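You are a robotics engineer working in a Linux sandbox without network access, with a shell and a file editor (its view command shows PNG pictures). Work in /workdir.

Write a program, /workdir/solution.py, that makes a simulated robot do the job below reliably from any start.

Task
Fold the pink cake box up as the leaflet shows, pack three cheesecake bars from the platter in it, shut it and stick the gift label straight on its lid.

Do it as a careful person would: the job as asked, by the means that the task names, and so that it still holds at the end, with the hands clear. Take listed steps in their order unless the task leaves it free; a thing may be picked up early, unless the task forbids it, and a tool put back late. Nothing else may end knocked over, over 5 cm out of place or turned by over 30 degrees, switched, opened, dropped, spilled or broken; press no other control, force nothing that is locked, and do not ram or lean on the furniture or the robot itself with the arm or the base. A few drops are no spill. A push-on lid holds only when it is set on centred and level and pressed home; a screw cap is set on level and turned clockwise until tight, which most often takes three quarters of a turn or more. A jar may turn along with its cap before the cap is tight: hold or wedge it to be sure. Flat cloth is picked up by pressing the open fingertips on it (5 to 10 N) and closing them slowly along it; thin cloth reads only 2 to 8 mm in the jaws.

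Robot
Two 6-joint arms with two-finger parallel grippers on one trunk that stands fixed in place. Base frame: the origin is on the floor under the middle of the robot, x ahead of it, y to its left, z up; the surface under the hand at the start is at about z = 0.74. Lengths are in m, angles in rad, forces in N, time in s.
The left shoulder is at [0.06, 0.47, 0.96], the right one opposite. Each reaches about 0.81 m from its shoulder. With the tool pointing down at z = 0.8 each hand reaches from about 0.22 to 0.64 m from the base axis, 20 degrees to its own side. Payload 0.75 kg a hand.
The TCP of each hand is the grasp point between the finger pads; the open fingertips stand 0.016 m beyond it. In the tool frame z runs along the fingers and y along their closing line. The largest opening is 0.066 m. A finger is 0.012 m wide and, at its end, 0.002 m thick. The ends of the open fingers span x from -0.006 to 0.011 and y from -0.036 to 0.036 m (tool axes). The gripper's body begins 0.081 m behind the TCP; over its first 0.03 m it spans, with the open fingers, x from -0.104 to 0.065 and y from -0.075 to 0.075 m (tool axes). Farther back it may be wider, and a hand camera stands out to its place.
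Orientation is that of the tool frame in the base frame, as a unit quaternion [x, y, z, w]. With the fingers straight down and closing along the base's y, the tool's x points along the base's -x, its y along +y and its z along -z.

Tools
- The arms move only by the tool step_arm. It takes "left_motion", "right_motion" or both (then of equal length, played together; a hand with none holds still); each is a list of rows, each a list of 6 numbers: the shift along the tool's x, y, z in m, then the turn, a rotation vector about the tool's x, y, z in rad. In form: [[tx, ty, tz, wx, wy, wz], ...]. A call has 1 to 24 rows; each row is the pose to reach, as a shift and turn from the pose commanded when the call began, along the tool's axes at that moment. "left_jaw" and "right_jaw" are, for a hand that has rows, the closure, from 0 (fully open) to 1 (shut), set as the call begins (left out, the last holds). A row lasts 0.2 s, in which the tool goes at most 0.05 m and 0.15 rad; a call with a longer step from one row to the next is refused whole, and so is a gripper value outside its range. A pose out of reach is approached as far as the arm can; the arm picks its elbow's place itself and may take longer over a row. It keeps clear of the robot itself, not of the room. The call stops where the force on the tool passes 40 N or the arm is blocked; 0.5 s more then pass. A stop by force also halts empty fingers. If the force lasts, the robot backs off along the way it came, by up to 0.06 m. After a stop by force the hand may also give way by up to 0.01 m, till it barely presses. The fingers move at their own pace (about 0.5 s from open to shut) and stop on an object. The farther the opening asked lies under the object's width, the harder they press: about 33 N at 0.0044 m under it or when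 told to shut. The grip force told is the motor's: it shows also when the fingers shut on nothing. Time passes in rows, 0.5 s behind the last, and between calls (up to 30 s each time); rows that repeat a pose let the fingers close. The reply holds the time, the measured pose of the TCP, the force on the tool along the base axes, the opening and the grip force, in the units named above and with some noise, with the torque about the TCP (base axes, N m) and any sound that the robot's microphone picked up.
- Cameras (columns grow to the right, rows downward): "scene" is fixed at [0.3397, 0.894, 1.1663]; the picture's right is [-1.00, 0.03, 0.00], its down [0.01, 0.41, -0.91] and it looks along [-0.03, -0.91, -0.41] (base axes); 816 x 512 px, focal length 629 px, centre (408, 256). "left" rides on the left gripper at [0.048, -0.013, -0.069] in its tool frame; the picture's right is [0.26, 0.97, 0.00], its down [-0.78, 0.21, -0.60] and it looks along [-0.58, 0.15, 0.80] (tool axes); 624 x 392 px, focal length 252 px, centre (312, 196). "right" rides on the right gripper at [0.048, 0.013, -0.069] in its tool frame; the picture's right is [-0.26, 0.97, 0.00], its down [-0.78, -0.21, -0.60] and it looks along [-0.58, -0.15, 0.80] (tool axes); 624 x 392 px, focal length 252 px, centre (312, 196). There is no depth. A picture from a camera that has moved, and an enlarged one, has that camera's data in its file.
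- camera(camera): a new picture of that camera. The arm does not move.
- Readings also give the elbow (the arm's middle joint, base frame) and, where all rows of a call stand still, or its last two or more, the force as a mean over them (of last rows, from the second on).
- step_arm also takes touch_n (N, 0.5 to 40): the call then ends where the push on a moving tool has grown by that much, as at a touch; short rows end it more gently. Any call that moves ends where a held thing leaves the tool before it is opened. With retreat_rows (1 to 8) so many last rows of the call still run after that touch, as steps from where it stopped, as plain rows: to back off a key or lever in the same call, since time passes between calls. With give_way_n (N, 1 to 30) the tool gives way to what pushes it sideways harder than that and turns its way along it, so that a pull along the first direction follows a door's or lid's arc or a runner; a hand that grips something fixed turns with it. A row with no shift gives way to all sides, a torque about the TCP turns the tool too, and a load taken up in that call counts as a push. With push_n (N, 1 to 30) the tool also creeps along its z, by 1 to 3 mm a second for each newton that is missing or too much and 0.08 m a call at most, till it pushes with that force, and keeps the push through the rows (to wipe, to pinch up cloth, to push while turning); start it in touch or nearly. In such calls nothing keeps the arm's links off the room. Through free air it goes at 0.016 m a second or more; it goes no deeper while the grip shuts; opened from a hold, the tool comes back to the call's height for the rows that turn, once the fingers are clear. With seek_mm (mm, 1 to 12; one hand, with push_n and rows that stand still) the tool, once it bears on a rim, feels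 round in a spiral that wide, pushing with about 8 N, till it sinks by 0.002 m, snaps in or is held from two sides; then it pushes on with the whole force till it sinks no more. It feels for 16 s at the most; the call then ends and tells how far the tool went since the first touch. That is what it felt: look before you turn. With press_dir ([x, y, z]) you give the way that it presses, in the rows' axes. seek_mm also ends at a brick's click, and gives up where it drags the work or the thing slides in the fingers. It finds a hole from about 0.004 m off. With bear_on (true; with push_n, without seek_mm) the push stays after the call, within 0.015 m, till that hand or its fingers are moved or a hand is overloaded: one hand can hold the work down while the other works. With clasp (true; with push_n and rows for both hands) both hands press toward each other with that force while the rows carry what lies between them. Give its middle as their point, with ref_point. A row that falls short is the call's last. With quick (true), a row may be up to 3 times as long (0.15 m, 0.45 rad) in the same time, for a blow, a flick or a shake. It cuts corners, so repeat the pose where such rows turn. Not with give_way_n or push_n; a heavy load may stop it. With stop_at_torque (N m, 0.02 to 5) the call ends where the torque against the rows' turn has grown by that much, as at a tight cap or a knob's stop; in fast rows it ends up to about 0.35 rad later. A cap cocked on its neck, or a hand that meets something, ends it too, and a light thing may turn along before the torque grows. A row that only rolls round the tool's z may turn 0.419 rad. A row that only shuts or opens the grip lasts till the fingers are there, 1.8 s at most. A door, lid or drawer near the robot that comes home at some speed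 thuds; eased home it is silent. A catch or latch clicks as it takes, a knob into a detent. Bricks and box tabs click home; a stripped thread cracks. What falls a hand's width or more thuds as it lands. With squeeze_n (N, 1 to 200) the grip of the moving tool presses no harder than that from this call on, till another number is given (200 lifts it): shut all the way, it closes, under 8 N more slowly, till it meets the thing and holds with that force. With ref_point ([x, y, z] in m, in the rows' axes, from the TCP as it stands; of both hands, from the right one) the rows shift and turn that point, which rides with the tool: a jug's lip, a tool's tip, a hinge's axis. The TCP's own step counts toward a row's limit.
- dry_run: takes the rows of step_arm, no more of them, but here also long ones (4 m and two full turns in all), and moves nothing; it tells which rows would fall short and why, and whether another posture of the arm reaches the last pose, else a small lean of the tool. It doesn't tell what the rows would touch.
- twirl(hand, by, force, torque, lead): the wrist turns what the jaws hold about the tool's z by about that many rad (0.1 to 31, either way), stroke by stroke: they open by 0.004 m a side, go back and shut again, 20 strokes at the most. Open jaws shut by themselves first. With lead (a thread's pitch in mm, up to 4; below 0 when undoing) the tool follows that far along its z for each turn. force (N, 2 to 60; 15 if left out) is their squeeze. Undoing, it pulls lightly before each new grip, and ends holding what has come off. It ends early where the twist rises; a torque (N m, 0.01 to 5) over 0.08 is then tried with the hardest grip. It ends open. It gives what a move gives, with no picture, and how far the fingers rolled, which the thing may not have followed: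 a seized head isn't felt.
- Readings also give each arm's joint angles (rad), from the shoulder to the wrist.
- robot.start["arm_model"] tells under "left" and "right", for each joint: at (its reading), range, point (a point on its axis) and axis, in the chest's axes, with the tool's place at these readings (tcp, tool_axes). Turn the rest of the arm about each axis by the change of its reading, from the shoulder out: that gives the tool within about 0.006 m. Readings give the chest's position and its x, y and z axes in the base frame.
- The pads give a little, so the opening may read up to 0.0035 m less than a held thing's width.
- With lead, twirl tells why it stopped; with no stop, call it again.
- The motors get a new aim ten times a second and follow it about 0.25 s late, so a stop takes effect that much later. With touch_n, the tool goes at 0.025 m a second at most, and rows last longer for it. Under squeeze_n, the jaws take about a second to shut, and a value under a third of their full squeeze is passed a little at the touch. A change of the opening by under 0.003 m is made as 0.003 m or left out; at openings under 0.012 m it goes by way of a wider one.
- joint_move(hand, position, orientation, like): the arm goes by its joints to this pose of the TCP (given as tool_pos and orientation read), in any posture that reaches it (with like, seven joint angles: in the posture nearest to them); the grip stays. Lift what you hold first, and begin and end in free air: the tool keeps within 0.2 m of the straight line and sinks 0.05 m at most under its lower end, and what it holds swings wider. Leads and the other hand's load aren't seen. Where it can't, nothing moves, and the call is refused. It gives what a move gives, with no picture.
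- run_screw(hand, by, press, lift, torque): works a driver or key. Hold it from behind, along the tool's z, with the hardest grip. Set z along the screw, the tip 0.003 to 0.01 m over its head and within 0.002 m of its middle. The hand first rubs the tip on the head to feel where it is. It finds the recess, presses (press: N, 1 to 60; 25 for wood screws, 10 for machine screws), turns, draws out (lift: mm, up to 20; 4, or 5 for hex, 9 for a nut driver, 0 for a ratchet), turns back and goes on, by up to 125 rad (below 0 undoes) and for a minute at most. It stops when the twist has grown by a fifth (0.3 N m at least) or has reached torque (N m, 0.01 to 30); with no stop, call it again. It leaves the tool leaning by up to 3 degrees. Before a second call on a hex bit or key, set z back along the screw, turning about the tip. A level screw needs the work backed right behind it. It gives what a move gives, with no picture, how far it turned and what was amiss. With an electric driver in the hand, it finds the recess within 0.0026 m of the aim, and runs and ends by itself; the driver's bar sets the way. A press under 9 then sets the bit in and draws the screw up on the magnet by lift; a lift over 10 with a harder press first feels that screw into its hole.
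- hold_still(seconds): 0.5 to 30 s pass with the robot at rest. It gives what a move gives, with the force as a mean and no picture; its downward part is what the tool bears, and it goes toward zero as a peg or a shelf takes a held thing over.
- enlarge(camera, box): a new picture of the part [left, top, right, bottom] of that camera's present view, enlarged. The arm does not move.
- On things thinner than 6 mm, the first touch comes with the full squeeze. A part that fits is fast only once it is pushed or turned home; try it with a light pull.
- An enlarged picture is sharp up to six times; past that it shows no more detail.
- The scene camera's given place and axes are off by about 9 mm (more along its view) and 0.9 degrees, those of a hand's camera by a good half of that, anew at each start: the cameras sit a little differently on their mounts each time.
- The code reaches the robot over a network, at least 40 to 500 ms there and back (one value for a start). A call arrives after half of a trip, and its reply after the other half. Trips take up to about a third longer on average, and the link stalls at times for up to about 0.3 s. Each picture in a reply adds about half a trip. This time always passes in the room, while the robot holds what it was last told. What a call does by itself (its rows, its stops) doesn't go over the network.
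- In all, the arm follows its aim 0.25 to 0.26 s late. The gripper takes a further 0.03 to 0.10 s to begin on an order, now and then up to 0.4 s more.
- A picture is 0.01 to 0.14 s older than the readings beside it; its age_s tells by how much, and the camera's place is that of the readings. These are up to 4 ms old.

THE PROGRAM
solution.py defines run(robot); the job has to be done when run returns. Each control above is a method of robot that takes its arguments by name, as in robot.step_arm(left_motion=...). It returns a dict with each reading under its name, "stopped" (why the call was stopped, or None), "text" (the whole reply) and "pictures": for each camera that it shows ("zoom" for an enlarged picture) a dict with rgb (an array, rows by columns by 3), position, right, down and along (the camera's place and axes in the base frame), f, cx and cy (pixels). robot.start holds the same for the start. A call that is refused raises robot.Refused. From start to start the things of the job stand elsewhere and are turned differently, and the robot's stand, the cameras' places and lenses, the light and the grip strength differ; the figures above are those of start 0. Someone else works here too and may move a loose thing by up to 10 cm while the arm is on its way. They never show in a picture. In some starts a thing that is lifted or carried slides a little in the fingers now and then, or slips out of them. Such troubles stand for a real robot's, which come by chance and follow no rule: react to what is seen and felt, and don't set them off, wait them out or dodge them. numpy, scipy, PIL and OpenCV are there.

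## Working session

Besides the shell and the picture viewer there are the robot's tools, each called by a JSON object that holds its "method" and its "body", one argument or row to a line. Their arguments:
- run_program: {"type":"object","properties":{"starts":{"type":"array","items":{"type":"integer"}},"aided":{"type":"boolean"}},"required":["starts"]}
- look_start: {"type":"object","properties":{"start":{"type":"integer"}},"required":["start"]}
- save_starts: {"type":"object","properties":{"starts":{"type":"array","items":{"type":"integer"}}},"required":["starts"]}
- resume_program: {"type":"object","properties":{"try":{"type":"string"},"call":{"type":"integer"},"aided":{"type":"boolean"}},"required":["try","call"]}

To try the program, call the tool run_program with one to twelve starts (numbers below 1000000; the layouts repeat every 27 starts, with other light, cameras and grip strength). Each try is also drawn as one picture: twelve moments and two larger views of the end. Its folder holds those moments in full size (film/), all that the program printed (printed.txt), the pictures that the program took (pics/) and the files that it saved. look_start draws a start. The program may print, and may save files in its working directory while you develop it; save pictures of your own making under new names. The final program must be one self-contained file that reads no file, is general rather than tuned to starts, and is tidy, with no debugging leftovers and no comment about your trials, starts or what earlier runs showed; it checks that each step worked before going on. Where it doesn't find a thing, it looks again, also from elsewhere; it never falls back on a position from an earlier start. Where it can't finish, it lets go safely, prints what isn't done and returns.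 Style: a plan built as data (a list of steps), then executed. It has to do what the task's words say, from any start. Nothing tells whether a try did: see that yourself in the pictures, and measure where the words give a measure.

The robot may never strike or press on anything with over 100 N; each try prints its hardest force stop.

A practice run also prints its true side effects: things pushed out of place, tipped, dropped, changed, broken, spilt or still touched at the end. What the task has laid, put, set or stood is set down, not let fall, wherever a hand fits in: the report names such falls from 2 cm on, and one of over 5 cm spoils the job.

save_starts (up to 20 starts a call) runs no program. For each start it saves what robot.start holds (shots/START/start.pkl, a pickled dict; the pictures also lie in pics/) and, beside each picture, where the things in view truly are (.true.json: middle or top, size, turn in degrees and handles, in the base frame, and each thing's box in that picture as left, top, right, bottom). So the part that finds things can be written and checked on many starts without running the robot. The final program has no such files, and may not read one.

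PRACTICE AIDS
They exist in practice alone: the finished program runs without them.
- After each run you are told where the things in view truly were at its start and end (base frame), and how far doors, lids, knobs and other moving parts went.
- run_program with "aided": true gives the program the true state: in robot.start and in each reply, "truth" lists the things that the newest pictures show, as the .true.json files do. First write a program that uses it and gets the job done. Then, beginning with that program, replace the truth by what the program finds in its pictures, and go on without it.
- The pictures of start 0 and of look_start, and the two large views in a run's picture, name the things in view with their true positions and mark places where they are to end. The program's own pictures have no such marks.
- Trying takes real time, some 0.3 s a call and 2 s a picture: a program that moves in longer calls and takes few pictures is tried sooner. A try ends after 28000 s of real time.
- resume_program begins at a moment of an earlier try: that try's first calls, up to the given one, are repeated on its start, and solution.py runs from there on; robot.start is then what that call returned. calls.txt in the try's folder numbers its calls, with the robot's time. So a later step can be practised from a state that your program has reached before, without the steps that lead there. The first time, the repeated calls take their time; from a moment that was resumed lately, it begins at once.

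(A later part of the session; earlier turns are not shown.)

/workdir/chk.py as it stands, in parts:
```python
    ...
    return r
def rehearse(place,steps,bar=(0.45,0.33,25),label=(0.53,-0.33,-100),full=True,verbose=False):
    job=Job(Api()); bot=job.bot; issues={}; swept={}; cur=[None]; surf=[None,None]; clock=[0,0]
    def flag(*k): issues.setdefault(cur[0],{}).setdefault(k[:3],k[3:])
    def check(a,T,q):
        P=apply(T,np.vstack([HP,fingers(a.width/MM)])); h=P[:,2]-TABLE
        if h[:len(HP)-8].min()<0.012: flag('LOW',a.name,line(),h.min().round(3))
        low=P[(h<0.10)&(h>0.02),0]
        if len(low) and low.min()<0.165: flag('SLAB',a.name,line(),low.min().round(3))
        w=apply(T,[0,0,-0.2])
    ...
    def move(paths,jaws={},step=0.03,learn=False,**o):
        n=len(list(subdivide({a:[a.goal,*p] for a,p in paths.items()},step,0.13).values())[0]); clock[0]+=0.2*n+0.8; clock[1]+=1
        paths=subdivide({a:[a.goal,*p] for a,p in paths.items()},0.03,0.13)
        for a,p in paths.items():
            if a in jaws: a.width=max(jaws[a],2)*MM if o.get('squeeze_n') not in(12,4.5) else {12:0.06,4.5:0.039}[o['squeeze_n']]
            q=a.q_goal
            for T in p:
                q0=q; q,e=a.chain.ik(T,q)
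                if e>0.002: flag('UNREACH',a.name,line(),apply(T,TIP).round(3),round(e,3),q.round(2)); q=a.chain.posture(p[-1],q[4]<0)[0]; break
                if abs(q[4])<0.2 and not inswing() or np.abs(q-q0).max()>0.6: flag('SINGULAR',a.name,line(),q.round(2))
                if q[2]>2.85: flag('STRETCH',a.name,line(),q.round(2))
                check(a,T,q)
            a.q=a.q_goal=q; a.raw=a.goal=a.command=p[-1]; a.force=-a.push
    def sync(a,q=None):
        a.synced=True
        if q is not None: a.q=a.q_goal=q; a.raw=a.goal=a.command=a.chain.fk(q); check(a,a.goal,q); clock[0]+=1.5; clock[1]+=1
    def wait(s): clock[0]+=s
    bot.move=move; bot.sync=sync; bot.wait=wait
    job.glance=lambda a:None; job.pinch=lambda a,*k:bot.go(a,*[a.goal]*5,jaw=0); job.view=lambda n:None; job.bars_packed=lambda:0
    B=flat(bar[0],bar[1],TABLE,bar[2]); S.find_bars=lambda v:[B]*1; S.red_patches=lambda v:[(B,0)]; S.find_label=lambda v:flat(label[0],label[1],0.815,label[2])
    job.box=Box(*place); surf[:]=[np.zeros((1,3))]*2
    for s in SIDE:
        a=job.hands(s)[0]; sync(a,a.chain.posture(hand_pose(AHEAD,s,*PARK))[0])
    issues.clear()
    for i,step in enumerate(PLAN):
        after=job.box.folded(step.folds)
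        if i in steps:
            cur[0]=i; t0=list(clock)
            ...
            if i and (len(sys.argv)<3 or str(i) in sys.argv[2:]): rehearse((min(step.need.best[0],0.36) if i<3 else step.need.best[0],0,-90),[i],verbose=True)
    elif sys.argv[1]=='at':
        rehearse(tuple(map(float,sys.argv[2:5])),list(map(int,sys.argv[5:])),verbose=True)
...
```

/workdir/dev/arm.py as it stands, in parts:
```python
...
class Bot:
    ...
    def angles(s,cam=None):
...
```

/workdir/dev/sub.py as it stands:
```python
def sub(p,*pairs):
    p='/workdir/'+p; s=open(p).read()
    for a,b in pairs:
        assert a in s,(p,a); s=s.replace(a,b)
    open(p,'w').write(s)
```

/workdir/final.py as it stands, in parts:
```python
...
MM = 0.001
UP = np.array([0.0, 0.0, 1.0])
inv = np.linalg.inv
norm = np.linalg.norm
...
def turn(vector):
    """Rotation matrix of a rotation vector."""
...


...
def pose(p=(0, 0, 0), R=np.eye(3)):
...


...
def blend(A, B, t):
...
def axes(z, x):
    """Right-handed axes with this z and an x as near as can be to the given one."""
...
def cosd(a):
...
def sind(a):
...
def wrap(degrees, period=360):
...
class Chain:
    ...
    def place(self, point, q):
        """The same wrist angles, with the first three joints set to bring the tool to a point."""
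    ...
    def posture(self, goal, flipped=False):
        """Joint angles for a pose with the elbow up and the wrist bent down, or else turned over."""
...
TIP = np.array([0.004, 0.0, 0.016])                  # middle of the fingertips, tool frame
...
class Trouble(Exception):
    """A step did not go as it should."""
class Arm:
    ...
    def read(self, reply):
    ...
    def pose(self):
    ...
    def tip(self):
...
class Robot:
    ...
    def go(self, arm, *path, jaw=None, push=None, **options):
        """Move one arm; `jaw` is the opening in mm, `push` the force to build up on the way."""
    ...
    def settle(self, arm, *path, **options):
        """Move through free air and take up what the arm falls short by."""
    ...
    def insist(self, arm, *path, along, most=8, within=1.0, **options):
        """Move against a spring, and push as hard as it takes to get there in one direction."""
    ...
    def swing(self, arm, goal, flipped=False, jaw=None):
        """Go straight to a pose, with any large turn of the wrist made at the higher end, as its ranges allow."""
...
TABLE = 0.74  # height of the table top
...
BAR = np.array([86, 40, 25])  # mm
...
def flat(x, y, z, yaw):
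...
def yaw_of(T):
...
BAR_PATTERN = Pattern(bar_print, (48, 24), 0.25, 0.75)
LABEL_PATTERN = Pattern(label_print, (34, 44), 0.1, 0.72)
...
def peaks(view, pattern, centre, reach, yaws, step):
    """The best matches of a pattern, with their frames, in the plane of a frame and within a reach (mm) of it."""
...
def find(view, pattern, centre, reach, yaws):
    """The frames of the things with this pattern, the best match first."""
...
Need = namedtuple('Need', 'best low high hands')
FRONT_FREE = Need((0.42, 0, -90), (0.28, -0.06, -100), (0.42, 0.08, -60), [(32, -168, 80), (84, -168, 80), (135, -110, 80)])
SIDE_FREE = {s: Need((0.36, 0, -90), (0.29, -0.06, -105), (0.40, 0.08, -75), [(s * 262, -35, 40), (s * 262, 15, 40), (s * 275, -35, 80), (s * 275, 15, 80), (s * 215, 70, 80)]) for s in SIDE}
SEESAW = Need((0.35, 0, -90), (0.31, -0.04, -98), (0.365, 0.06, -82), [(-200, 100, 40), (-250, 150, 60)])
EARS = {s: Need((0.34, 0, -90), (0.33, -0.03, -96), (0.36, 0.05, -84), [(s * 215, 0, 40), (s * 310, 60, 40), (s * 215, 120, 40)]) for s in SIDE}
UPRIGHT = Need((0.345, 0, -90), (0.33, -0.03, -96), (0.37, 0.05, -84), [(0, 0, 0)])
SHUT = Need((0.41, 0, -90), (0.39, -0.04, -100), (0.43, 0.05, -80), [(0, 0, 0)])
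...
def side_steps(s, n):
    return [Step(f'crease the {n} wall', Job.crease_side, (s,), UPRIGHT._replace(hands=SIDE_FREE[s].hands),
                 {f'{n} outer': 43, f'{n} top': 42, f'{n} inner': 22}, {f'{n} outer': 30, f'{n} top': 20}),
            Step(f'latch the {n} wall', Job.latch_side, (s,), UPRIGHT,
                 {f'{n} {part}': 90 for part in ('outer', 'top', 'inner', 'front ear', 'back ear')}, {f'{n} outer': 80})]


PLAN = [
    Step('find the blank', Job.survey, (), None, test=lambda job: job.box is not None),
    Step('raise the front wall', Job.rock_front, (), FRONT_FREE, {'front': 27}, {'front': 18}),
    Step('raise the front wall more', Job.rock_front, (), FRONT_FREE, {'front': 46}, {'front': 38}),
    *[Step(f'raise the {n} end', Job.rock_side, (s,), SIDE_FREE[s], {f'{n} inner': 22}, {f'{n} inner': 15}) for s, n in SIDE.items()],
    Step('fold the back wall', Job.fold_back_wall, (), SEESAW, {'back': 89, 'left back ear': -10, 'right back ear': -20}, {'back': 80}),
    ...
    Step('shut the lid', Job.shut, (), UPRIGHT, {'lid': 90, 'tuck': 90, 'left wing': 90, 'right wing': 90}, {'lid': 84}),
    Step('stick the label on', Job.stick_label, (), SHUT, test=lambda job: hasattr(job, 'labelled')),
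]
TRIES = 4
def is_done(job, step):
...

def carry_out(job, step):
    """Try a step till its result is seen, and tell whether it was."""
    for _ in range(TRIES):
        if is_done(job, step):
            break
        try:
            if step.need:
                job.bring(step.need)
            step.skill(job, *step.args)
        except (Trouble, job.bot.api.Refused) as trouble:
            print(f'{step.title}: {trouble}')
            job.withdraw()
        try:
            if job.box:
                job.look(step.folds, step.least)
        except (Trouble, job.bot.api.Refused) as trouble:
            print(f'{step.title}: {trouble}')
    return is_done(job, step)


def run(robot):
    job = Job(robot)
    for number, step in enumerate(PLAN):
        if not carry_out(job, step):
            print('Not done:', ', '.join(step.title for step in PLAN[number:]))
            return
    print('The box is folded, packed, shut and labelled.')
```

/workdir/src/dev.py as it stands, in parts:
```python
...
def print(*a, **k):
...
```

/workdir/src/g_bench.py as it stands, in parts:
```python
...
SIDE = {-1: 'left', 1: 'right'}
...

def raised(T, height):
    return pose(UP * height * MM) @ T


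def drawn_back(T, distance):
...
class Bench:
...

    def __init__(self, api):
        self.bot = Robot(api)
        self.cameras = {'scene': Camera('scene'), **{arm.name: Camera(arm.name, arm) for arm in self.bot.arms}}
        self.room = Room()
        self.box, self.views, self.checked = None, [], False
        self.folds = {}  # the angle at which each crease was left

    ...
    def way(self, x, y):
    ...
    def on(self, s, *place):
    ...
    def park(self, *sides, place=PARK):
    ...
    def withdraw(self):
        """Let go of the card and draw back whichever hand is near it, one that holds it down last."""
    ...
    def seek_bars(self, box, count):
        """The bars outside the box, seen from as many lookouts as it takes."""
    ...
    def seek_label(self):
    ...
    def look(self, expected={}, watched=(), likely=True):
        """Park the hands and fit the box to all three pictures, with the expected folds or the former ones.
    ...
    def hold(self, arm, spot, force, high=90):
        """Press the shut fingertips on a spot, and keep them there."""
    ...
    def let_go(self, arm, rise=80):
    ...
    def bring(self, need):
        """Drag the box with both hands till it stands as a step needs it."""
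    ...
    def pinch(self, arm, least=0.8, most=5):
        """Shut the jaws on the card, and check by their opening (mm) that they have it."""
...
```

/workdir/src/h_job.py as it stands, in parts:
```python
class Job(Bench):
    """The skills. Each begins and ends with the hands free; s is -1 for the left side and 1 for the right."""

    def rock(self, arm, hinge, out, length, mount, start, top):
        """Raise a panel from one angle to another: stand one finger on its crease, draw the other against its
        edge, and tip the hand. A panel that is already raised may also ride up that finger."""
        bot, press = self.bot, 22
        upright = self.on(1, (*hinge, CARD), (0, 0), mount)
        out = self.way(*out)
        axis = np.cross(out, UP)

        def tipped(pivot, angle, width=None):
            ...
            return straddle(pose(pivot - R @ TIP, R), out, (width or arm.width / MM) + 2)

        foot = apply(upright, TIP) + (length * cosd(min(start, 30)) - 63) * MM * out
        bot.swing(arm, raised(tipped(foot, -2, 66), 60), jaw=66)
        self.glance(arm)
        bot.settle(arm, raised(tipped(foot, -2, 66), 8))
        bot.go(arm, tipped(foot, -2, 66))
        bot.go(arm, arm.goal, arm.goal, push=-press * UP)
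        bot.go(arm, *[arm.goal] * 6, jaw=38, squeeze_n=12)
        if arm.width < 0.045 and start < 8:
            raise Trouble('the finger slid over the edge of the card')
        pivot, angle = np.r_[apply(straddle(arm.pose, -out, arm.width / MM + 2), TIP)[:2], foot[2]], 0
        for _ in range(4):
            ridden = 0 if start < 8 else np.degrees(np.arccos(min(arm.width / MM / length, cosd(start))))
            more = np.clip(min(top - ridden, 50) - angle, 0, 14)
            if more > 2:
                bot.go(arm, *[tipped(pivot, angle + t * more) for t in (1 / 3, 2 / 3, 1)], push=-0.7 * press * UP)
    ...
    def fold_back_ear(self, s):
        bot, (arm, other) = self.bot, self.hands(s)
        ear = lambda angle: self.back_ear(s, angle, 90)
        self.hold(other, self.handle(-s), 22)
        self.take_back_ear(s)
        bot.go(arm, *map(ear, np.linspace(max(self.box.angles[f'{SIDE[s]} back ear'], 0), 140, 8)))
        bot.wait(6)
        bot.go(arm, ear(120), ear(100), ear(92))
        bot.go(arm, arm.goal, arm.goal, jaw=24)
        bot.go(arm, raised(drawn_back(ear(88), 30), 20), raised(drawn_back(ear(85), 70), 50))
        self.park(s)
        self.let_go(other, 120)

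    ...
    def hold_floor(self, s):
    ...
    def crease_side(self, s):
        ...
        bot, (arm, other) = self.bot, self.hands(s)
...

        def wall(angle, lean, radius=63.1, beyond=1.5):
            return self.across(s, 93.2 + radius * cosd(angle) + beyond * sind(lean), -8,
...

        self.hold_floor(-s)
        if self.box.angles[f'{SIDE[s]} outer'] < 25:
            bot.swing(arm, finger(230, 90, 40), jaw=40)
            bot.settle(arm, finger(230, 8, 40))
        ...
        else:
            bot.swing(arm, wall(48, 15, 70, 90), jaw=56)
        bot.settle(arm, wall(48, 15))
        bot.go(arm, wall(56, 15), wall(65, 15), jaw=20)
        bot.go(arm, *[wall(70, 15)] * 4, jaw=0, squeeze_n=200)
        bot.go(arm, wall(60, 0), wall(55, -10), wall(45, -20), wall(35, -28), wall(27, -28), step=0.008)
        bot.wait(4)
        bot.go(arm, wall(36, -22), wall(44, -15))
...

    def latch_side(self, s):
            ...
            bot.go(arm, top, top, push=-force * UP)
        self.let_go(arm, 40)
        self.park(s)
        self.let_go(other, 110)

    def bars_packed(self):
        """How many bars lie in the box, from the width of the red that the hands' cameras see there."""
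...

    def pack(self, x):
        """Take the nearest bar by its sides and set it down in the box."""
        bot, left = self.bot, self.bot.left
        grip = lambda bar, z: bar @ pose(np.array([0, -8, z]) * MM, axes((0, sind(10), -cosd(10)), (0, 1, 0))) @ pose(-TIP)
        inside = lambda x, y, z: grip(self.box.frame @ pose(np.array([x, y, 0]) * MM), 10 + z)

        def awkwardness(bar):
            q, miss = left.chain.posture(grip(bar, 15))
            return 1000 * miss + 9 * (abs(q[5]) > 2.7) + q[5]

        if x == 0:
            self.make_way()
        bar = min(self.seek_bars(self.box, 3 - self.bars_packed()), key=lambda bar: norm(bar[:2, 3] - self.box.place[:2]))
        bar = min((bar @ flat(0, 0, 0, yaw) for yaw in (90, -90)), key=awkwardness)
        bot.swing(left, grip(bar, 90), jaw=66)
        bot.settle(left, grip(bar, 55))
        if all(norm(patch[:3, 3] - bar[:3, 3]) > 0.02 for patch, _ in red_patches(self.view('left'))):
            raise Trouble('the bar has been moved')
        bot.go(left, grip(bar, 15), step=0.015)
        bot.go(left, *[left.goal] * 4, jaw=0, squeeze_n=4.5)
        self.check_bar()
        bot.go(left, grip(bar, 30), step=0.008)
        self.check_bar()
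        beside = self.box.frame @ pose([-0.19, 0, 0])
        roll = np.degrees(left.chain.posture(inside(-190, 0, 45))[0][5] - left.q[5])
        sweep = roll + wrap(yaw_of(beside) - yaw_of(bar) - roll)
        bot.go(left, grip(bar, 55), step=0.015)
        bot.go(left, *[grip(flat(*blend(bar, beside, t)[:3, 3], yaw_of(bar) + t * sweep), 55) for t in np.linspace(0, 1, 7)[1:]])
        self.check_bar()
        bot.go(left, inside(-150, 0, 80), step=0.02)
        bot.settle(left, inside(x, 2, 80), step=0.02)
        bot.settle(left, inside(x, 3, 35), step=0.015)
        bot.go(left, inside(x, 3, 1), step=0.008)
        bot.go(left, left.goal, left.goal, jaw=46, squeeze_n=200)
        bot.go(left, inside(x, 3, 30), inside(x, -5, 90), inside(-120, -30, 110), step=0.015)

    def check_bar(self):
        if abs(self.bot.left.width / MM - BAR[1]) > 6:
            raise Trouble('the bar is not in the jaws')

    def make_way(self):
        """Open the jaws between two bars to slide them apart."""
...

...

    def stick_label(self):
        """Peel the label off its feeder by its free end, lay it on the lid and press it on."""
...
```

```bash
cd /workdir; python3 - <<'E'
import sys; sys.path.insert(0,'dev')
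from sub import sub
def swap(s,a,b,new):
    i=s.index(a); j=s.index(b,i) if b else len(s); return s[:i]+new+s[j:]
sub('src/h_job.py',
("jaw=38, squeeze_n=12)","jaw=0 if start < 8 else 38, squeeze_n=12)"),
('''    def rock(self''','''    def __init__(self, api):
        super().__init__(api)
        self.beyond = dict.fromkeys(SIDE, 0.0)  # how far above a side wall's upper crease its top is pinched, mm
        self.latched, self.labelled = set(), False

    def rock(self'''),
("radius=63.1, beyond=1.5):","radius=63.1, beyond=None):\n            beyond = self.beyond[s] if beyond is None else beyond"),
("""        else:
            bot.swing(arm, wall(48, 15, 70, 90), jaw=56)
""","""        else:  # pinched too low the top stayed straight, too high the next crease bent instead
            self.beyond[s] += 3 if self.box.angles[f'{SIDE[s]} top'] < 9 else -3
            bot.swing(arm, wall(48, 15, 70, 90), jaw=56)
"""),
("""        bot.go(arm, wall(56, 15), wall(65, 15), jaw=20)
        bot.go(arm, *[wall(70, 15)] * 4, jaw=0, squeeze_n=200)
        bot.go(arm, wall(60, 0), wall(55, -10), wall(45, -20), wall(35, -28), wall(27, -28), step=0.008)
""","""        bot.insist(arm, wall(56, 15), wall(68, 15), jaw=20, along=self.way(s * cosd(68), 0) + UP * sind(68), most=4, within=0.7)
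        self.pinch(arm)
        bot.go(arm, wall(60, 0), wall(55, -10), wall(45, -20), wall(35, -28), wall(27, -28), step=0.008, push=0)
"""),
("""        self.hold_floor(-s)
        bot.swing(arm, finger(240""","""        self.hold_floor(-s)
        bot.heard = ''
        bot.swing(arm, finger(240"""),
("""        self.park(s)
        top = self.on""","""        self.park(s)
        top = self.on"""),
("""        self.let_go(arm, 40)
        self.park(s)
        self.let_go(other, 110)
""","""        if 'click' in bot.heard:
            self.latched.add(s)
        self.let_go(arm, 40)
        self.park(s)
        self.let_go(other, 110)
"""))
s=open('src/h_job.py').read()
s=swap(s,"    def pack(","    def make_way(",'''    def pack(self, x):
        """Take the nearest bar by its sides and set it down in the box."""
        bot, left = self.bot, self.bot.left
        grip = lambda bar, z: bar @ pose([0, -8 * MM, TABLE + z * MM - bar[2, 3]], axes((0, sind(10), -cosd(10)), (0, 1, 0))) @ pose(-TIP)
        inside = lambda x, y, z: grip(self.box.frame @ pose(np.array([x, y, 0]) * MM), 10 + z)

        def awkwardness(bar):
            q, miss = left.chain.posture(grip(bar, 15))
            return 1000 * miss + 9 * (abs(q[5]) > 2.7) + q[5]

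        def check_hold():
            if abs(left.width / MM - BAR[1]) > 6:
                raise Trouble('the bar is not in the jaws')

        if x == 0:
            self.make_way()
        bar = min(self.seek_bars(self.box, 3 - self.bars_packed()), key=lambda bar: norm(bar[:2, 3] - self.box.place[:2]))
        bot.swing(left, grip(min((bar @ flat(0, 0, 0, yaw) for yaw in (90, -90)), key=awkwardness), 100), jaw=66)
        bot.settle(left, raised(left.goal, -10))
        bar = self.find_again(left, BAR_PATTERN, bar, 'bar')
        bar = min((bar @ flat(0, 0, 0, yaw) for yaw in (90, -90)), key=lambda bar: norm(grip(bar, 90) - left.goal))
        bot.settle(left, grip(bar, 50))
        bot.go(left, grip(bar, 15), step=0.015)
        bot.go(left, *[left.goal] * 4, jaw=0, squeeze_n=4.5)
        try:
            check_hold()
            bot.go(left, grip(bar, 30), step=0.008)
            check_hold()
            beside = self.box.frame @ pose([-0.19, 0, 0])
            roll = np.degrees(left.chain.posture(inside(-190, 0, 45))[0][5] - left.q[5])
            sweep = roll + wrap(yaw_of(beside) - yaw_of(bar) - roll)
            bot.go(left, grip(bar, 55), step=0.015)
            bot.go(left, *[grip(flat(*blend(bar, beside, t)[:3, 3], yaw_of(bar) + t * sweep), 55) for t in np.linspace(0, 1, 7)[1:]])
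            check_hold()
            bot.go(left, inside(-150, 0, 80), step=0.02)
            bot.settle(left, inside(x, 2, 80), step=0.02)
            bot.settle(left, inside(x, 3, 35), step=0.015)
            bot.go(left, inside(x, 3, 1), step=0.008)
        except (Trouble, bot.api.Refused):
            if left.width > 0.02:
                bot.go(left, raised(left.goal, 12 - (left.tip[2] - TABLE) / MM), step=0.008, touch_n=8)
            raise
        bot.go(left, left.goal, left.goal, jaw=46, squeeze_n=200)
        bot.go(left, inside(x, 3, 30), inside(x, -5, 90), inside(-120, -30, 110), step=0.015)

    def find_again(self, arm, pattern, frame, name):
        """A thing's frame as the hand that is about to take it sees it."""
        for found in find(self.view(arm.name), pattern, frame, 25, range(-10, 11, 5)):
            return found
        raise Trouble(f'the {name} has been moved')

''')
s=swap(s,"    def stick_label(",None,'''    def peel_label(self):
        """Pinch the end of the label that stands out from its feeder, and peel it off."""
        bot, right = self.bot, self.bot.right
        label = self.seek_label()
        down = np.interp(label[0, 3], (0.29, 0.325), (60, 45))  # steeper where the robot's own stand is near
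        bot.swing(right, raised(drawn_back(on_label(label, -33, 0, down), 50), 50), jaw=28)
        bot.settle(right, drawn_back(on_label(label, -33, 0, down), 70))
        label = self.find_again(right, LABEL_PATTERN, label, 'label')
        bot.settle(right, drawn_back(on_label(label, -33, 0, down), 25))
        bot.settle(right, on_label(label, -33, 0, down), step=0.01)
        bot.go(right, *[right.goal] * 4, jaw=0, squeeze_n=200)
        bot.go(right, on_label(label, -31, 15, down - 5), on_label(label, -28, 35, down - 15), on_label(label, -28, 65, down - 15), step=0.005)
        bot.go(right, on_label(label, -28, 100, down - 15), step=0.01)

    def label_over_lid(self, frames):
        """The label as the left hand sees it from above, in the plane of one of these frames, or None."""
        self.bot.swing(self.bot.left, self.on(1, (-30, 20, 190), (-30, 0), (-1, 0)), jaw=66)
        view = self.view('left')
        found = [peak for frame in frames for peak in peaks(view, LABEL_PATTERN, frame, 20, range(-20, 21, 2), 1)[:1]]
        return max(found, key=lambda peak: peak[0])[1] if found else None

    def stick_label(self):
        """Lay the label on the lid, far end first, hold it down while the right hand lets go, and dab it on."""
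        bot, (left, right) = self.bot, self.bot.arms
        self.peel_label()
        self.checked = True
        goal = self.box.frame @ pose(np.array([20, 0, 66]) * MM)
        bot.go(right, on_label(goal, -25, 100, 25), step=0.02)
        bot.settle(right, on_label(goal, -22, 60, 25))
        hanging = lambda droop: goal @ pose([0, -0.022, 0.06], turn([-np.radians(droop), 0, 0])) @ pose([0, 0.033, 0])
        self.label_over_lid([hanging(droop) for droop in range(20, 51, 6)])
        bot.go(right, on_label(goal, -22, 38, 25), on_label(goal, -27, 22, 28), on_label(goal, -30, 9, 35), step=0.004)
        self.hold(left, self.on(1, (15, 20, 68), (-30, 0), (-1, 0)), 10)
        bot.go(right, right.goal, right.goal, jaw=12)
        bot.go(right, on_label(goal, -45, 6, 35), on_label(goal, -62, 6, 35), step=0.004, push=self.way(0, -3))
        bot.go(right, on_label(goal, -62, 60, 40), push=0)
        self.park(1)
        self.let_go(left, 12)
        for y in (37, 7, -7, -22, -37):
            spot = self.on(1, (20, y, 66), (-10, 0), (-1, 0))
            bot.go(left, raised(spot, 12), spot, step=0.008)
            bot.go(left, spot, push=-6 * UP)
            bot.go(left, raised(spot, 12), push=0)
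        bot.go(left, raised(left.goal, 70))
        label = self.label_over_lid([goal])
        self.labelled = label is not None and abs(yaw_of(inv(goal) @ label)) < 10
''')
open('src/h_job.py','w').write(s)
sub('src/g_bench.py',("def raised(T, height):",'''def on_label(label, y, z, down):
    """A hand that reaches along a label to a point (mm) on or over its middle line, pointing down by an angle."""
    return label @ pose(np.array([0, y, z]) * MM, axes((0, cosd(down), -sind(down)), (1, 0, 0))) @ pose(-TIP)


def raised(T, height):'''))
s=open('src/i_plan.py').read()
s=swap(s,"def carry_out",None,'''def carry_out(job, step):
    """Try a step till its result is seen."""
    for _ in range(TRIES):
        if is_done(job, step):
            return
        try:
            if step.need:
                job.bring(step.need)
            step.skill(job, *step.args)
            smooth = True
        except (Trouble, job.bot.api.Refused) as trouble:
            print(f'{step.title}: {trouble}')
            job.withdraw()
            smooth = False
        if job.box:
            job.look(step.folds, step.least, smooth)
    if not is_done(job, step):
        raise Trouble(f'it did not work in {TRIES} tries')


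def run(robot):
    job = Job(robot)
    for number, step in enumerate(PLAN):
        try:
            carry_out(job, step)
        except (Trouble, robot.Refused) as trouble:
            job.withdraw()
            print(f'{step.title}: {trouble}\\nNot done:', ', '.join(step.title for step in PLAN[number:]))
            return
    print('The box is folded, packed, shut and labelled.')
''')
open('src/i_plan.py','w').write(s)
sub('src/i_plan.py',
("{f'{n} outer': 30, f'{n} top': 20}","{f'{n} outer': 30, f'{n} top': 30}"),
("{f'{n} outer': 80})]","{f'{n} outer': 80},\n                 lambda job: s in job.latched)]"),
("hasattr(job, 'labelled')","job.labelled"),
("(0.28, -0.06, -100), (0.42, 0.08, -60)","(0.30, -0.07, -100), (0.38, -0.015, -60)"),
("Need((0.42, 0, -90), (0.30","Need((0.36, -0.03, -90), (0.30"),
("(0.29, -0.06, -105), (0.40, 0.08, -75)","(0.30, -0.05, -100), (0.38, 0.04, -80)"),
("(0.31, -0.04, -98), (0.365, 0.06, -82)","(0.315, -0.04, -94), (0.365, 0.04, -80)"),
("EARS = {s: Need((0.34, 0, -90), (0.33, -0.03, -96), (0.36, 0.05, -84),","EARS = {s: Need((0.345, 0, -90), (0.33, min(0, -0.05 * s), -91 + min(0, 4 * s)), (0.355, max(0, -0.05 * s), -89 + max(0, 4 * s)),\n               "),
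("(0.33, -0.03, -96), (0.37, 0.05, -84), [(0, 0, 0)]","(0.33, -0.04, -96), (0.37, 0.04, -84), [(0, 0, 0)]"))
sub('chk.py',("S.red_patches=lambda v:[(B,0)]; S.find_label=lambda v:flat(label[0],label[1],0.815,label[2])","job.find_again=lambda a,p,f,n:f; S.peaks=lambda *a:[]; S.find_label=lambda v:[flat(label[0],label[1],0.815,label[2])]"),
("job.view=lambda n:None","job.view=lambda n:FakeView(job)"),
("def rehearse(","""class FakeView:
    def __init__(s,job): pass
    def overlap(s,p): return -abs(p[:,2].max()-TABLE-0.342*sind(TILT))
TILT=27
def rehearse("""),
("in(12,4.5) else {12:0.06,","in(12,4.5) else {12:0.057,"),
("    elif sys.argv[1]=='at':","""    elif sys.argv[1]=='corners':
        import itertools
        for i in map(int,sys.argv[2:]):
            n=PLAN[i].need; bad=[]
            for c in itertools.product(*zip(np.subtract(n.low,(.004,.004,2)),np.add(n.high,(.004,.004,2)))):
                r=rehearse(c,[i],full=False)[0].get(i)
                if r: bad.append(f'{np.round(c,3).tolist()} '+' '.join(sorted({k[0]+':'+k[1][:1] for k in r})))
            print(i,PLAN[i].title,*bad,sep='\\n      ',flush=True)
    elif sys.argv[1]=='label':
        rehearse((0.41,0,-90),[24],label=tuple(map(float,sys.argv[2:5])),verbose=True)
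    elif sys.argv[1]=='at':"""))
E
cat src/[a-i]_*.py > final.py; python3 lay.py; export OMP_NUM_THREADS=1 OPENBLAS_NUM_THREADS=1; (python3 chk.py corners 1 2 3 4 5 6 7 8 9 10 > /tmp/a.txt 2>&1 & python3 chk.py corners 11 12 13 14 15 17 18 19 20 21 22 23 24 > /tmp/b.txt 2>&1; wait); cat /tmp/a.txt /tmp/b.txt
```

```text
0 box [0.252, -0.017, 0.741] -99 [0.186, 0.113, 0.003] lab [0.427, -0.271, 0.815] -99 plat [0.346, 0.375, 0.743] 55 3 [0.086, 0.04, 0.025] [53, 57, 58] cam [0.3397 0.894  1.1663]
1 box [0.31, 0.004, 0.741] -55 [0.186, 0.113, 0.003] lab [0.458, -0.262, 0.815] -83 plat - 3 [0.086, 0.04, 0.025] [85, 89, 90] cam [ 0.2198 -0.8383  1.0539]
2 box [0.498, 0.003, 0.741] 109 [0.186, 0.113, 0.003] lab [0.426, -0.362, 0.815] -67 plat [0.336, 0.481, 0.743] -48 3 [0.086, 0.04, 0.025] [-50, -45, -46] cam [ 0.0236 -0.9653  1.255 ]
3 box [0.36, -0.051, 0.741] -117 [0.186, 0.113, 0.003] lab [0.426, -0.352, 0.815] -114 plat - 3 [0.086, 0.04, 0.025] [162, 163, 158] cam [ 0.3602 -0.8333  1.2424]
4 box [0.392, 0.091, 0.741] 64 [0.186, 0.113, 0.003] lab [0.482, -0.27, 0.815] -87 plat - 3 [0.086, 0.04, 0.025] [158, 153, 157] cam [0.2332 1.0245 1.1138]
5 box [0.286, 0.003, 0.741] -90 [0.186, 0.113, 0.003] lab [0.562, -0.331, 0.815] -124 plat [0.465, 0.371, 0.743] 22 3 [0.086, 0.04, 0.025] [20, 25, 24] cam [ 0.2682 -0.8257  1.163 ]
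6 box [0.353, 0.017, 0.741] -44 [0.186, 0.113, 0.003] lab [0.418, -0.374, 0.815] -85 plat - 3 [0.086, 0.04, 0.025] [-65, -69, -64] cam [0.0851 0.8775 1.2299]
7 box [0.34, 0.064, 0.741] -84 [0.186, 0.113, 0.003] lab [0.612, -0.272, 0.815] -119 plat [0.552, 0.357, 0.743] 112 3 [0.086, 0.04, 0.025] [114, 115, 110] cam [ 0.1483 -0.7972  1.1386]
8 box [0.379, -0.01, 0.741] -59 [0.186, 0.113, 0.003] lab [0.535, -0.344, 0.815] -87 plat - 3 [0.086, 0.04, 0.025] [118, 117, 113] cam [0.298  0.9221 1.2295]
9 box [0.336, 0.188, 0.741] -120 [0.186, 0.113, 0.003] lab [0.431, -0.289, 0.815] -83 plat - 3 [0.086, 0.04, 0.025] [154, 153, 149] cam [0.0836 1.0441 1.0977]
10 box [0.451, -0.049, 0.741] 138 [0.186, 0.113, 0.003] lab [0.288, -0.389, 0.815] -75 plat - 3 [0.086, 0.04, 0.025] [138, 137, 133] cam [ 0.2527 -0.8989  1.2329]
11 box [0.348, -0.013, 0.741] -92 [0.186, 0.113, 0.003] lab [0.408, -0.407, 0.815] -116 plat - 3 [0.086, 0.04, 0.025] [18, 19, 14] cam [0.1202 0.937  1.132 ]
12 box [0.359, 0.029, 0.741] -119 [0.186, 0.113, 0.003] lab [0.554, -0.309, 0.815] -93 plat [0.341, 0.388, 0.743] 10 3 [0.086, 0.04, 0.025] [13, 8, 12] cam [0.2194 0.9654 1.1558]
13 box [0.28, 0.074, 0.741] -80 [0.186, 0.113, 0.003] lab [0.454, -0.274, 0.815] -124 plat [0.412, 0.368, 0.743] -50 3 [0.086, 0.04, 0.025] [-47, -52, -48] cam [ 0.2916 -0.7796  1.2125]
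1
      raise the front wall
      [0.296, -0.074, -102.0] SLAB:r
      [0.296, -0.011, -102.0] SLAB:r
      [0.384, -0.011, -58.0] UNREACH:r
2
      raise the front wall more
      [0.296, -0.074, -102.0] SLAB:r
      [0.296, -0.011, -102.0] SLAB:r
      [0.384, -0.074, -58.0] UNREACH:r
      [0.384, -0.011, -58.0] UNREACH:r
3
      raise the left end
      [0.296, -0.054, -78.0] SLAB:l
      [0.296, 0.044, -78.0] SLAB:l
4
      raise the right end
      [0.296, -0.054, -102.0] SLAB:r
      [0.296, 0.044, -102.0] SLAB:r
5
      fold the back wall
      [0.311, -0.044, -96.0] SLAB:r
      [0.311, 0.044, -96.0] SLAB:r
6
      fold the left back ear
      [0.326, -0.004, -87.0] TRUNK:l
7
      fold the right back ear
      [0.326, 0.004, -93.0] TRUNK:r
8
      fold the front wall
9
      fold the left front ear
      [0.326, -0.044, -98.0] UNREACH:l
      [0.326, 0.044, -98.0] UNREACH:l
      [0.374, -0.044, -98.0] UNREACH:l
      [0.374, 0.044, -98.0] UNREACH:l
10
      fold the right front ear
      [0.326, -0.044, -82.0] UNREACH:r
      [0.326, 0.044, -82.0] UNREACH:r
      [0.374, -0.044, -82.0] UNREACH:r
      [0.374, 0.044, -82.0] UNREACH:r
11
      crease the left wall
12
      latch the left wall
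13
      crease the right wall
14
      latch the right wall
15
      pack the first bar
17
      pack the third bar
18
      fold the tuck
      [0.326, -0.044, -98.0] STRETCH:r
      [0.326, 0.044, -98.0] STRETCH:r
      [0.374, -0.044, -98.0] STRETCH:r
      [0.374, 0.044, -98.0] STRETCH:r
19
      turn the left wing
      [0.326, -0.044, -98.0] STRETCH:l
      [0.326, -0.044, -82.0] STRETCH:l TRUNK:l
      [0.326, 0.044, -82.0] STRETCH:l TRUNK:l
      [0.374, -0.044, -82.0] STRETCH:l
      [0.374, 0.044, -82.0] STRETCH:l
20
      turn the right wing
      [0.326, -0.044, -98.0] STRETCH:r TRUNK:r
      [0.326, 0.044, -98.0] STRETCH:r TRUNK:r
      [0.326, 0.044, -82.0] STRETCH:r
      [0.374, -0.044, -98.0] STRETCH:r
      [0.374, 0.044, -98.0] STRETCH:r
21
      fold the left wing
22
      fold the right wing
23
      shut the lid
      [0.374, 0.044, -82.0] TROUBLE:
24
      stick the label on
      [0.386, -0.044, -102.0] UNREACH:l
      [0.386, -0.044, -78.0] UNREACH:l
      [0.434, -0.044, -102.0] UNREACH:l
      [0.434, -0.044, -78.0] UNREACH:l
```

```bash
cd /workdir && ls && wc -l src/*.py && cat src/dev.py && cat devcfg.py && cat mk.sh
```

```text
chk.py
ck
dev
devcfg.py
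final.py
lay.py
mk.sh
mont.py
pics
runs
shots
solution.py
src
start0
   133 src/a_kin.py
   190 src/b_arm.py
   130 src/c_model.py
   224 src/d_sight.py
   107 src/dev.py
    98 src/e_things.py
   423 src/exp.py
   100 src/f_room.py
   228 src/g_bench.py
   443 src/h_job.py
    84 src/i_plan.py
  2160 total

# ---------------- dev harness
import pickle, os, glob, sys, time, traceback
np.set_printoptions(suppress=True, legacy='1.25', linewidth=200)
exec(open('/workdir/devcfg.py').read())
TR = {}; THINGS = {}; N = [0]; LOG = open('log.txt', 'w', buffering=1)
def log(*a): print(*a, file=LOG)
def both(*a): print(*a)
def tname(n): return n[14:].replace(' wall top', ' top').replace(' wall', '').replace(' lid wing', ' wing').replace(' flap', '')
def soak(r):
    t = r.get('truth')
    if t is None: return
    t = t['things'] if isinstance(t, dict) else t
    THINGS['bars'] = [x for x in t if x['name'] == 'cheesecake bar'] or THINGS.get('bars')
    for x in t:
        THINGS[x['name']] = x
        if 'now' in x and x['name'].startswith('pink'): TR[tname(x['name'])] = x['now']
def where():
    f = sys._getframe(2); names = []
    while f and len(names) < 2:
        if f.f_code.co_name not in ('go', 'swing', 'settle', 'move', 'insist', 'sync', 'play', 'wait', '<lambda>', '<listcomp>', 'view', 'g'): names.append(f'{f.f_code.co_name}:{f.f_lineno}')
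        f = f.f_back
    return '<'.join(names)
class Proxy:
    def __init__(s, r): s._r = r; s.start = r.start; s.Refused = r.Refused; soak(r.start); s.job = None; s.time = 0; s.pending = None
    def __getattr__(s, k):
        f = getattr(s._r, k)
        def g(**kw):
            N[0] += 1; r = f(**kw); soak(r); s.__dict__['last'] = r
            if 'time_s' in r: s.__dict__['time'] = r['time_s']
            m = [l[:200] for l in r.get('text', '').split('\n') if l.strip() and not re.match('(left_|right_|chest |time_s|truth|picture|Picture|scene|left:|right:|left joints allow|right joints allow)', l)]
            j = s.job; o = ''
            if j and j.box and k in ('step_arm', 'hold_still'):
                for a in j.bot.arms:
                    if a.name + '_motion' in kw or k == 'hold_still' and a.push.any():
                        a.read(r); o += f' {a.name[0].upper()}{j.where(a).round(1)} F{(a.force @ j.box.frame[:3, :3]).round().astype(int)} w{a.width / MM:.1f}'
            log(f'  {N[0]} {k[:4]} {where()}{o}', *(m[:3] if k != 'camera' else [kw['camera']]))
            if PEEK and k in ('step_arm', 'hold_still') and any(p in where() for p in PEEK):
                N[0] += 1; soak(s._r.camera(camera='scene')); log('      ', state())
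            return r
        return g
SHORT = lambda k: ''.join(w[0] for w in k.split()).upper() if k != 'lid' else 'lid'
def state():
    b = THINGS.get('pink cake box')
    return ' '.join(f'{SHORT(k)}={TR[k]:.0f}' for k in CREASES if abs(TR.get(k, 0)) > 1.5) + (f" | {b['centre'][0]:.3f} {b['centre'][1]:.3f} {b['yaw']:.0f} tilt {b['tilt']}" if b else '')
def versus(box):
    b = THINGS.get('pink cake box')
    if not b: return ' '.join(f'{SHORT(k)}={v:.0f}' for k, v in box.angles.items() if abs(v) > 4) + f' | {box.place.round(3)}'
    d = (box.place - [*b['centre'][:2], b['yaw']]) * [1000, 1000, 1]; d[2] = wrap(d[2])
    return f'err {d.round(1)} ' + ' '.join(f'{SHORT(k)}{box.angles[k] - TR[k]:+.0f}' for k in CREASES if k in TR and abs(box.angles[k] - TR[k]) > 4)
LAST = {}
_fit = fit
def fit(*a, **k):
    r = _fit(*a, **k); LAST['share'] = r[2]; return r
def spy(cls, name, after):
    f = getattr(cls, name)
    def g(self, *a, **k):
        t = time.process_time()
        try: r = None; r = f(self, *a, **k); return r
        finally: after(self, r, time.process_time() - t, *a)
    setattr(cls, name, g)
def saw(job, r, t, *a):
    log(f'LOOK {N[0]} share {LAST["share"]:.2f} cpu {t:.1f}', versus(job.box), '||', state())
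    pickle.dump((job.box.place, job.box.angles, job.folds, a, dict(TR), THINGS.get('pink cake box'), {n: (c.errors(), c.white) for n, c in job.cameras.items()}, [a.q for a in job.bot.arms]), open(f'look{N[0]:04d}.pkl', 'wb'))
spy(Bench, 'look', saw)
spy(Bench, 'seek_label', lambda job, r, t: log('LABEL', r is not None and (r[:2, 3].round(3), round(yaw_of(r), 1)), [THINGS.get('gift label', {}).get(k) for k in ('centre', 'yaw')]))
spy(Bench, 'seek_bars', lambda job, r, t, *a: log('BARS', r and [(b[:2, 3].round(3), round(yaw_of(b))) for b in r], [(b['centre'], b['yaw']) for b in THINGS.get('bars') or []]))
spy(Room, 'note_leaflet', lambda room, r, t, f: log('LEAFLET', f[0, 3].round(3), round(yaw_of(f))))
spy(Room, 'station', lambda room, r, t, *a: r is not None and log('STATION', a[0].place.round(3), '->', r.round(3)))
spy(Room, 'grips', lambda room, r, t, *a: log('GRIPS', r[0][:, :2].round().tolist(), r[1], 'of', len(a[1])))
def key(r): return '/workdir/ck/%.2f_%.4f_%.4f.pkl' % (r['time_s'], r['left_tool_pos'][0], r['right_tool_pos'][0])
class Pick(pickle.Pickler):
    def persistent_id(s, o):
        if isinstance(o, Proxy): return 'api'
        if isinstance(o, View): return 'view'
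        if isinstance(o, type) and globals().get(o.__name__) is o and o.__module__ == Job.__module__: return 'class ' + o.__name__
def checkpoint(job, i):
    api = job.bot.api; job.bot.wait(0.5)
    Pick(open(key(api.last), 'wb')).dump((i, N[0], job, THINGS, TR))
    log(f'== call {N[0]} t={api.time:.0f} next {i}:{PLAN[i].title if i < len(PLAN) else "end"} | {state()}')
_print = print
def print(*a, **k):
    _print(*a, **k)
    if 'file' not in k: _print('PRINT', *a, file=LOG)
def run(robot):
    try: run_(robot)
    except Exception: log(traceback.format_exc()); print('CRASH', traceback.format_exc().strip().split(chr(10))[-1])
def run_(robot):
    api = Proxy(robot); first = 0; t0 = time.time()
    if robot.start['time_s'] > 0.2:
        num = lambda f: np.array(list(map(float, os.path.basename(f)[:-4].split('_'))))
        c = min(glob.glob('/workdir/ck/*.pkl'), key=lambda f: np.abs(num(f) - num(key(robot.start))) @ (1, 1000, 1000))
        class U(pickle.Unpickler):
            def persistent_load(s, k): return api if k == 'api' else None if k == 'view' else globals()[k[6:]]
        first, N[0], job, th, tr = U(open(c, 'rb')).load(); log('resume', c, key(robot.start))
        THINGS.update(th); TR.update(tr); soak(robot.start); api.job = job
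        for a in job.bot.arms: a.read(robot.start)
        job.look()
    else:
        job = api.job = Job(api)
    for i, step in enumerate(PLAN):
        if i < first: continue
        if i > first: checkpoint(job, i)
        if i >= STOP or time.time() - t0 > LIMIT: break
        if not carry_out(job, step): both('FAILED', i, step.title); break
    else: i = len(PLAN); checkpoint(job, i)
    both(f'END step {i} t={api.time:.0f} real {time.time() - t0:.0f} |', state())
STOP = 99; LIMIT = 3600; PEEK = []
cd /workdir && cat src/[a-i]_*.py > final.py && if [ "$1" = final ]; then cp final.py solution.py; else cat final.py src/dev.py > solution.py; fi && python3 -c "import solution"
```

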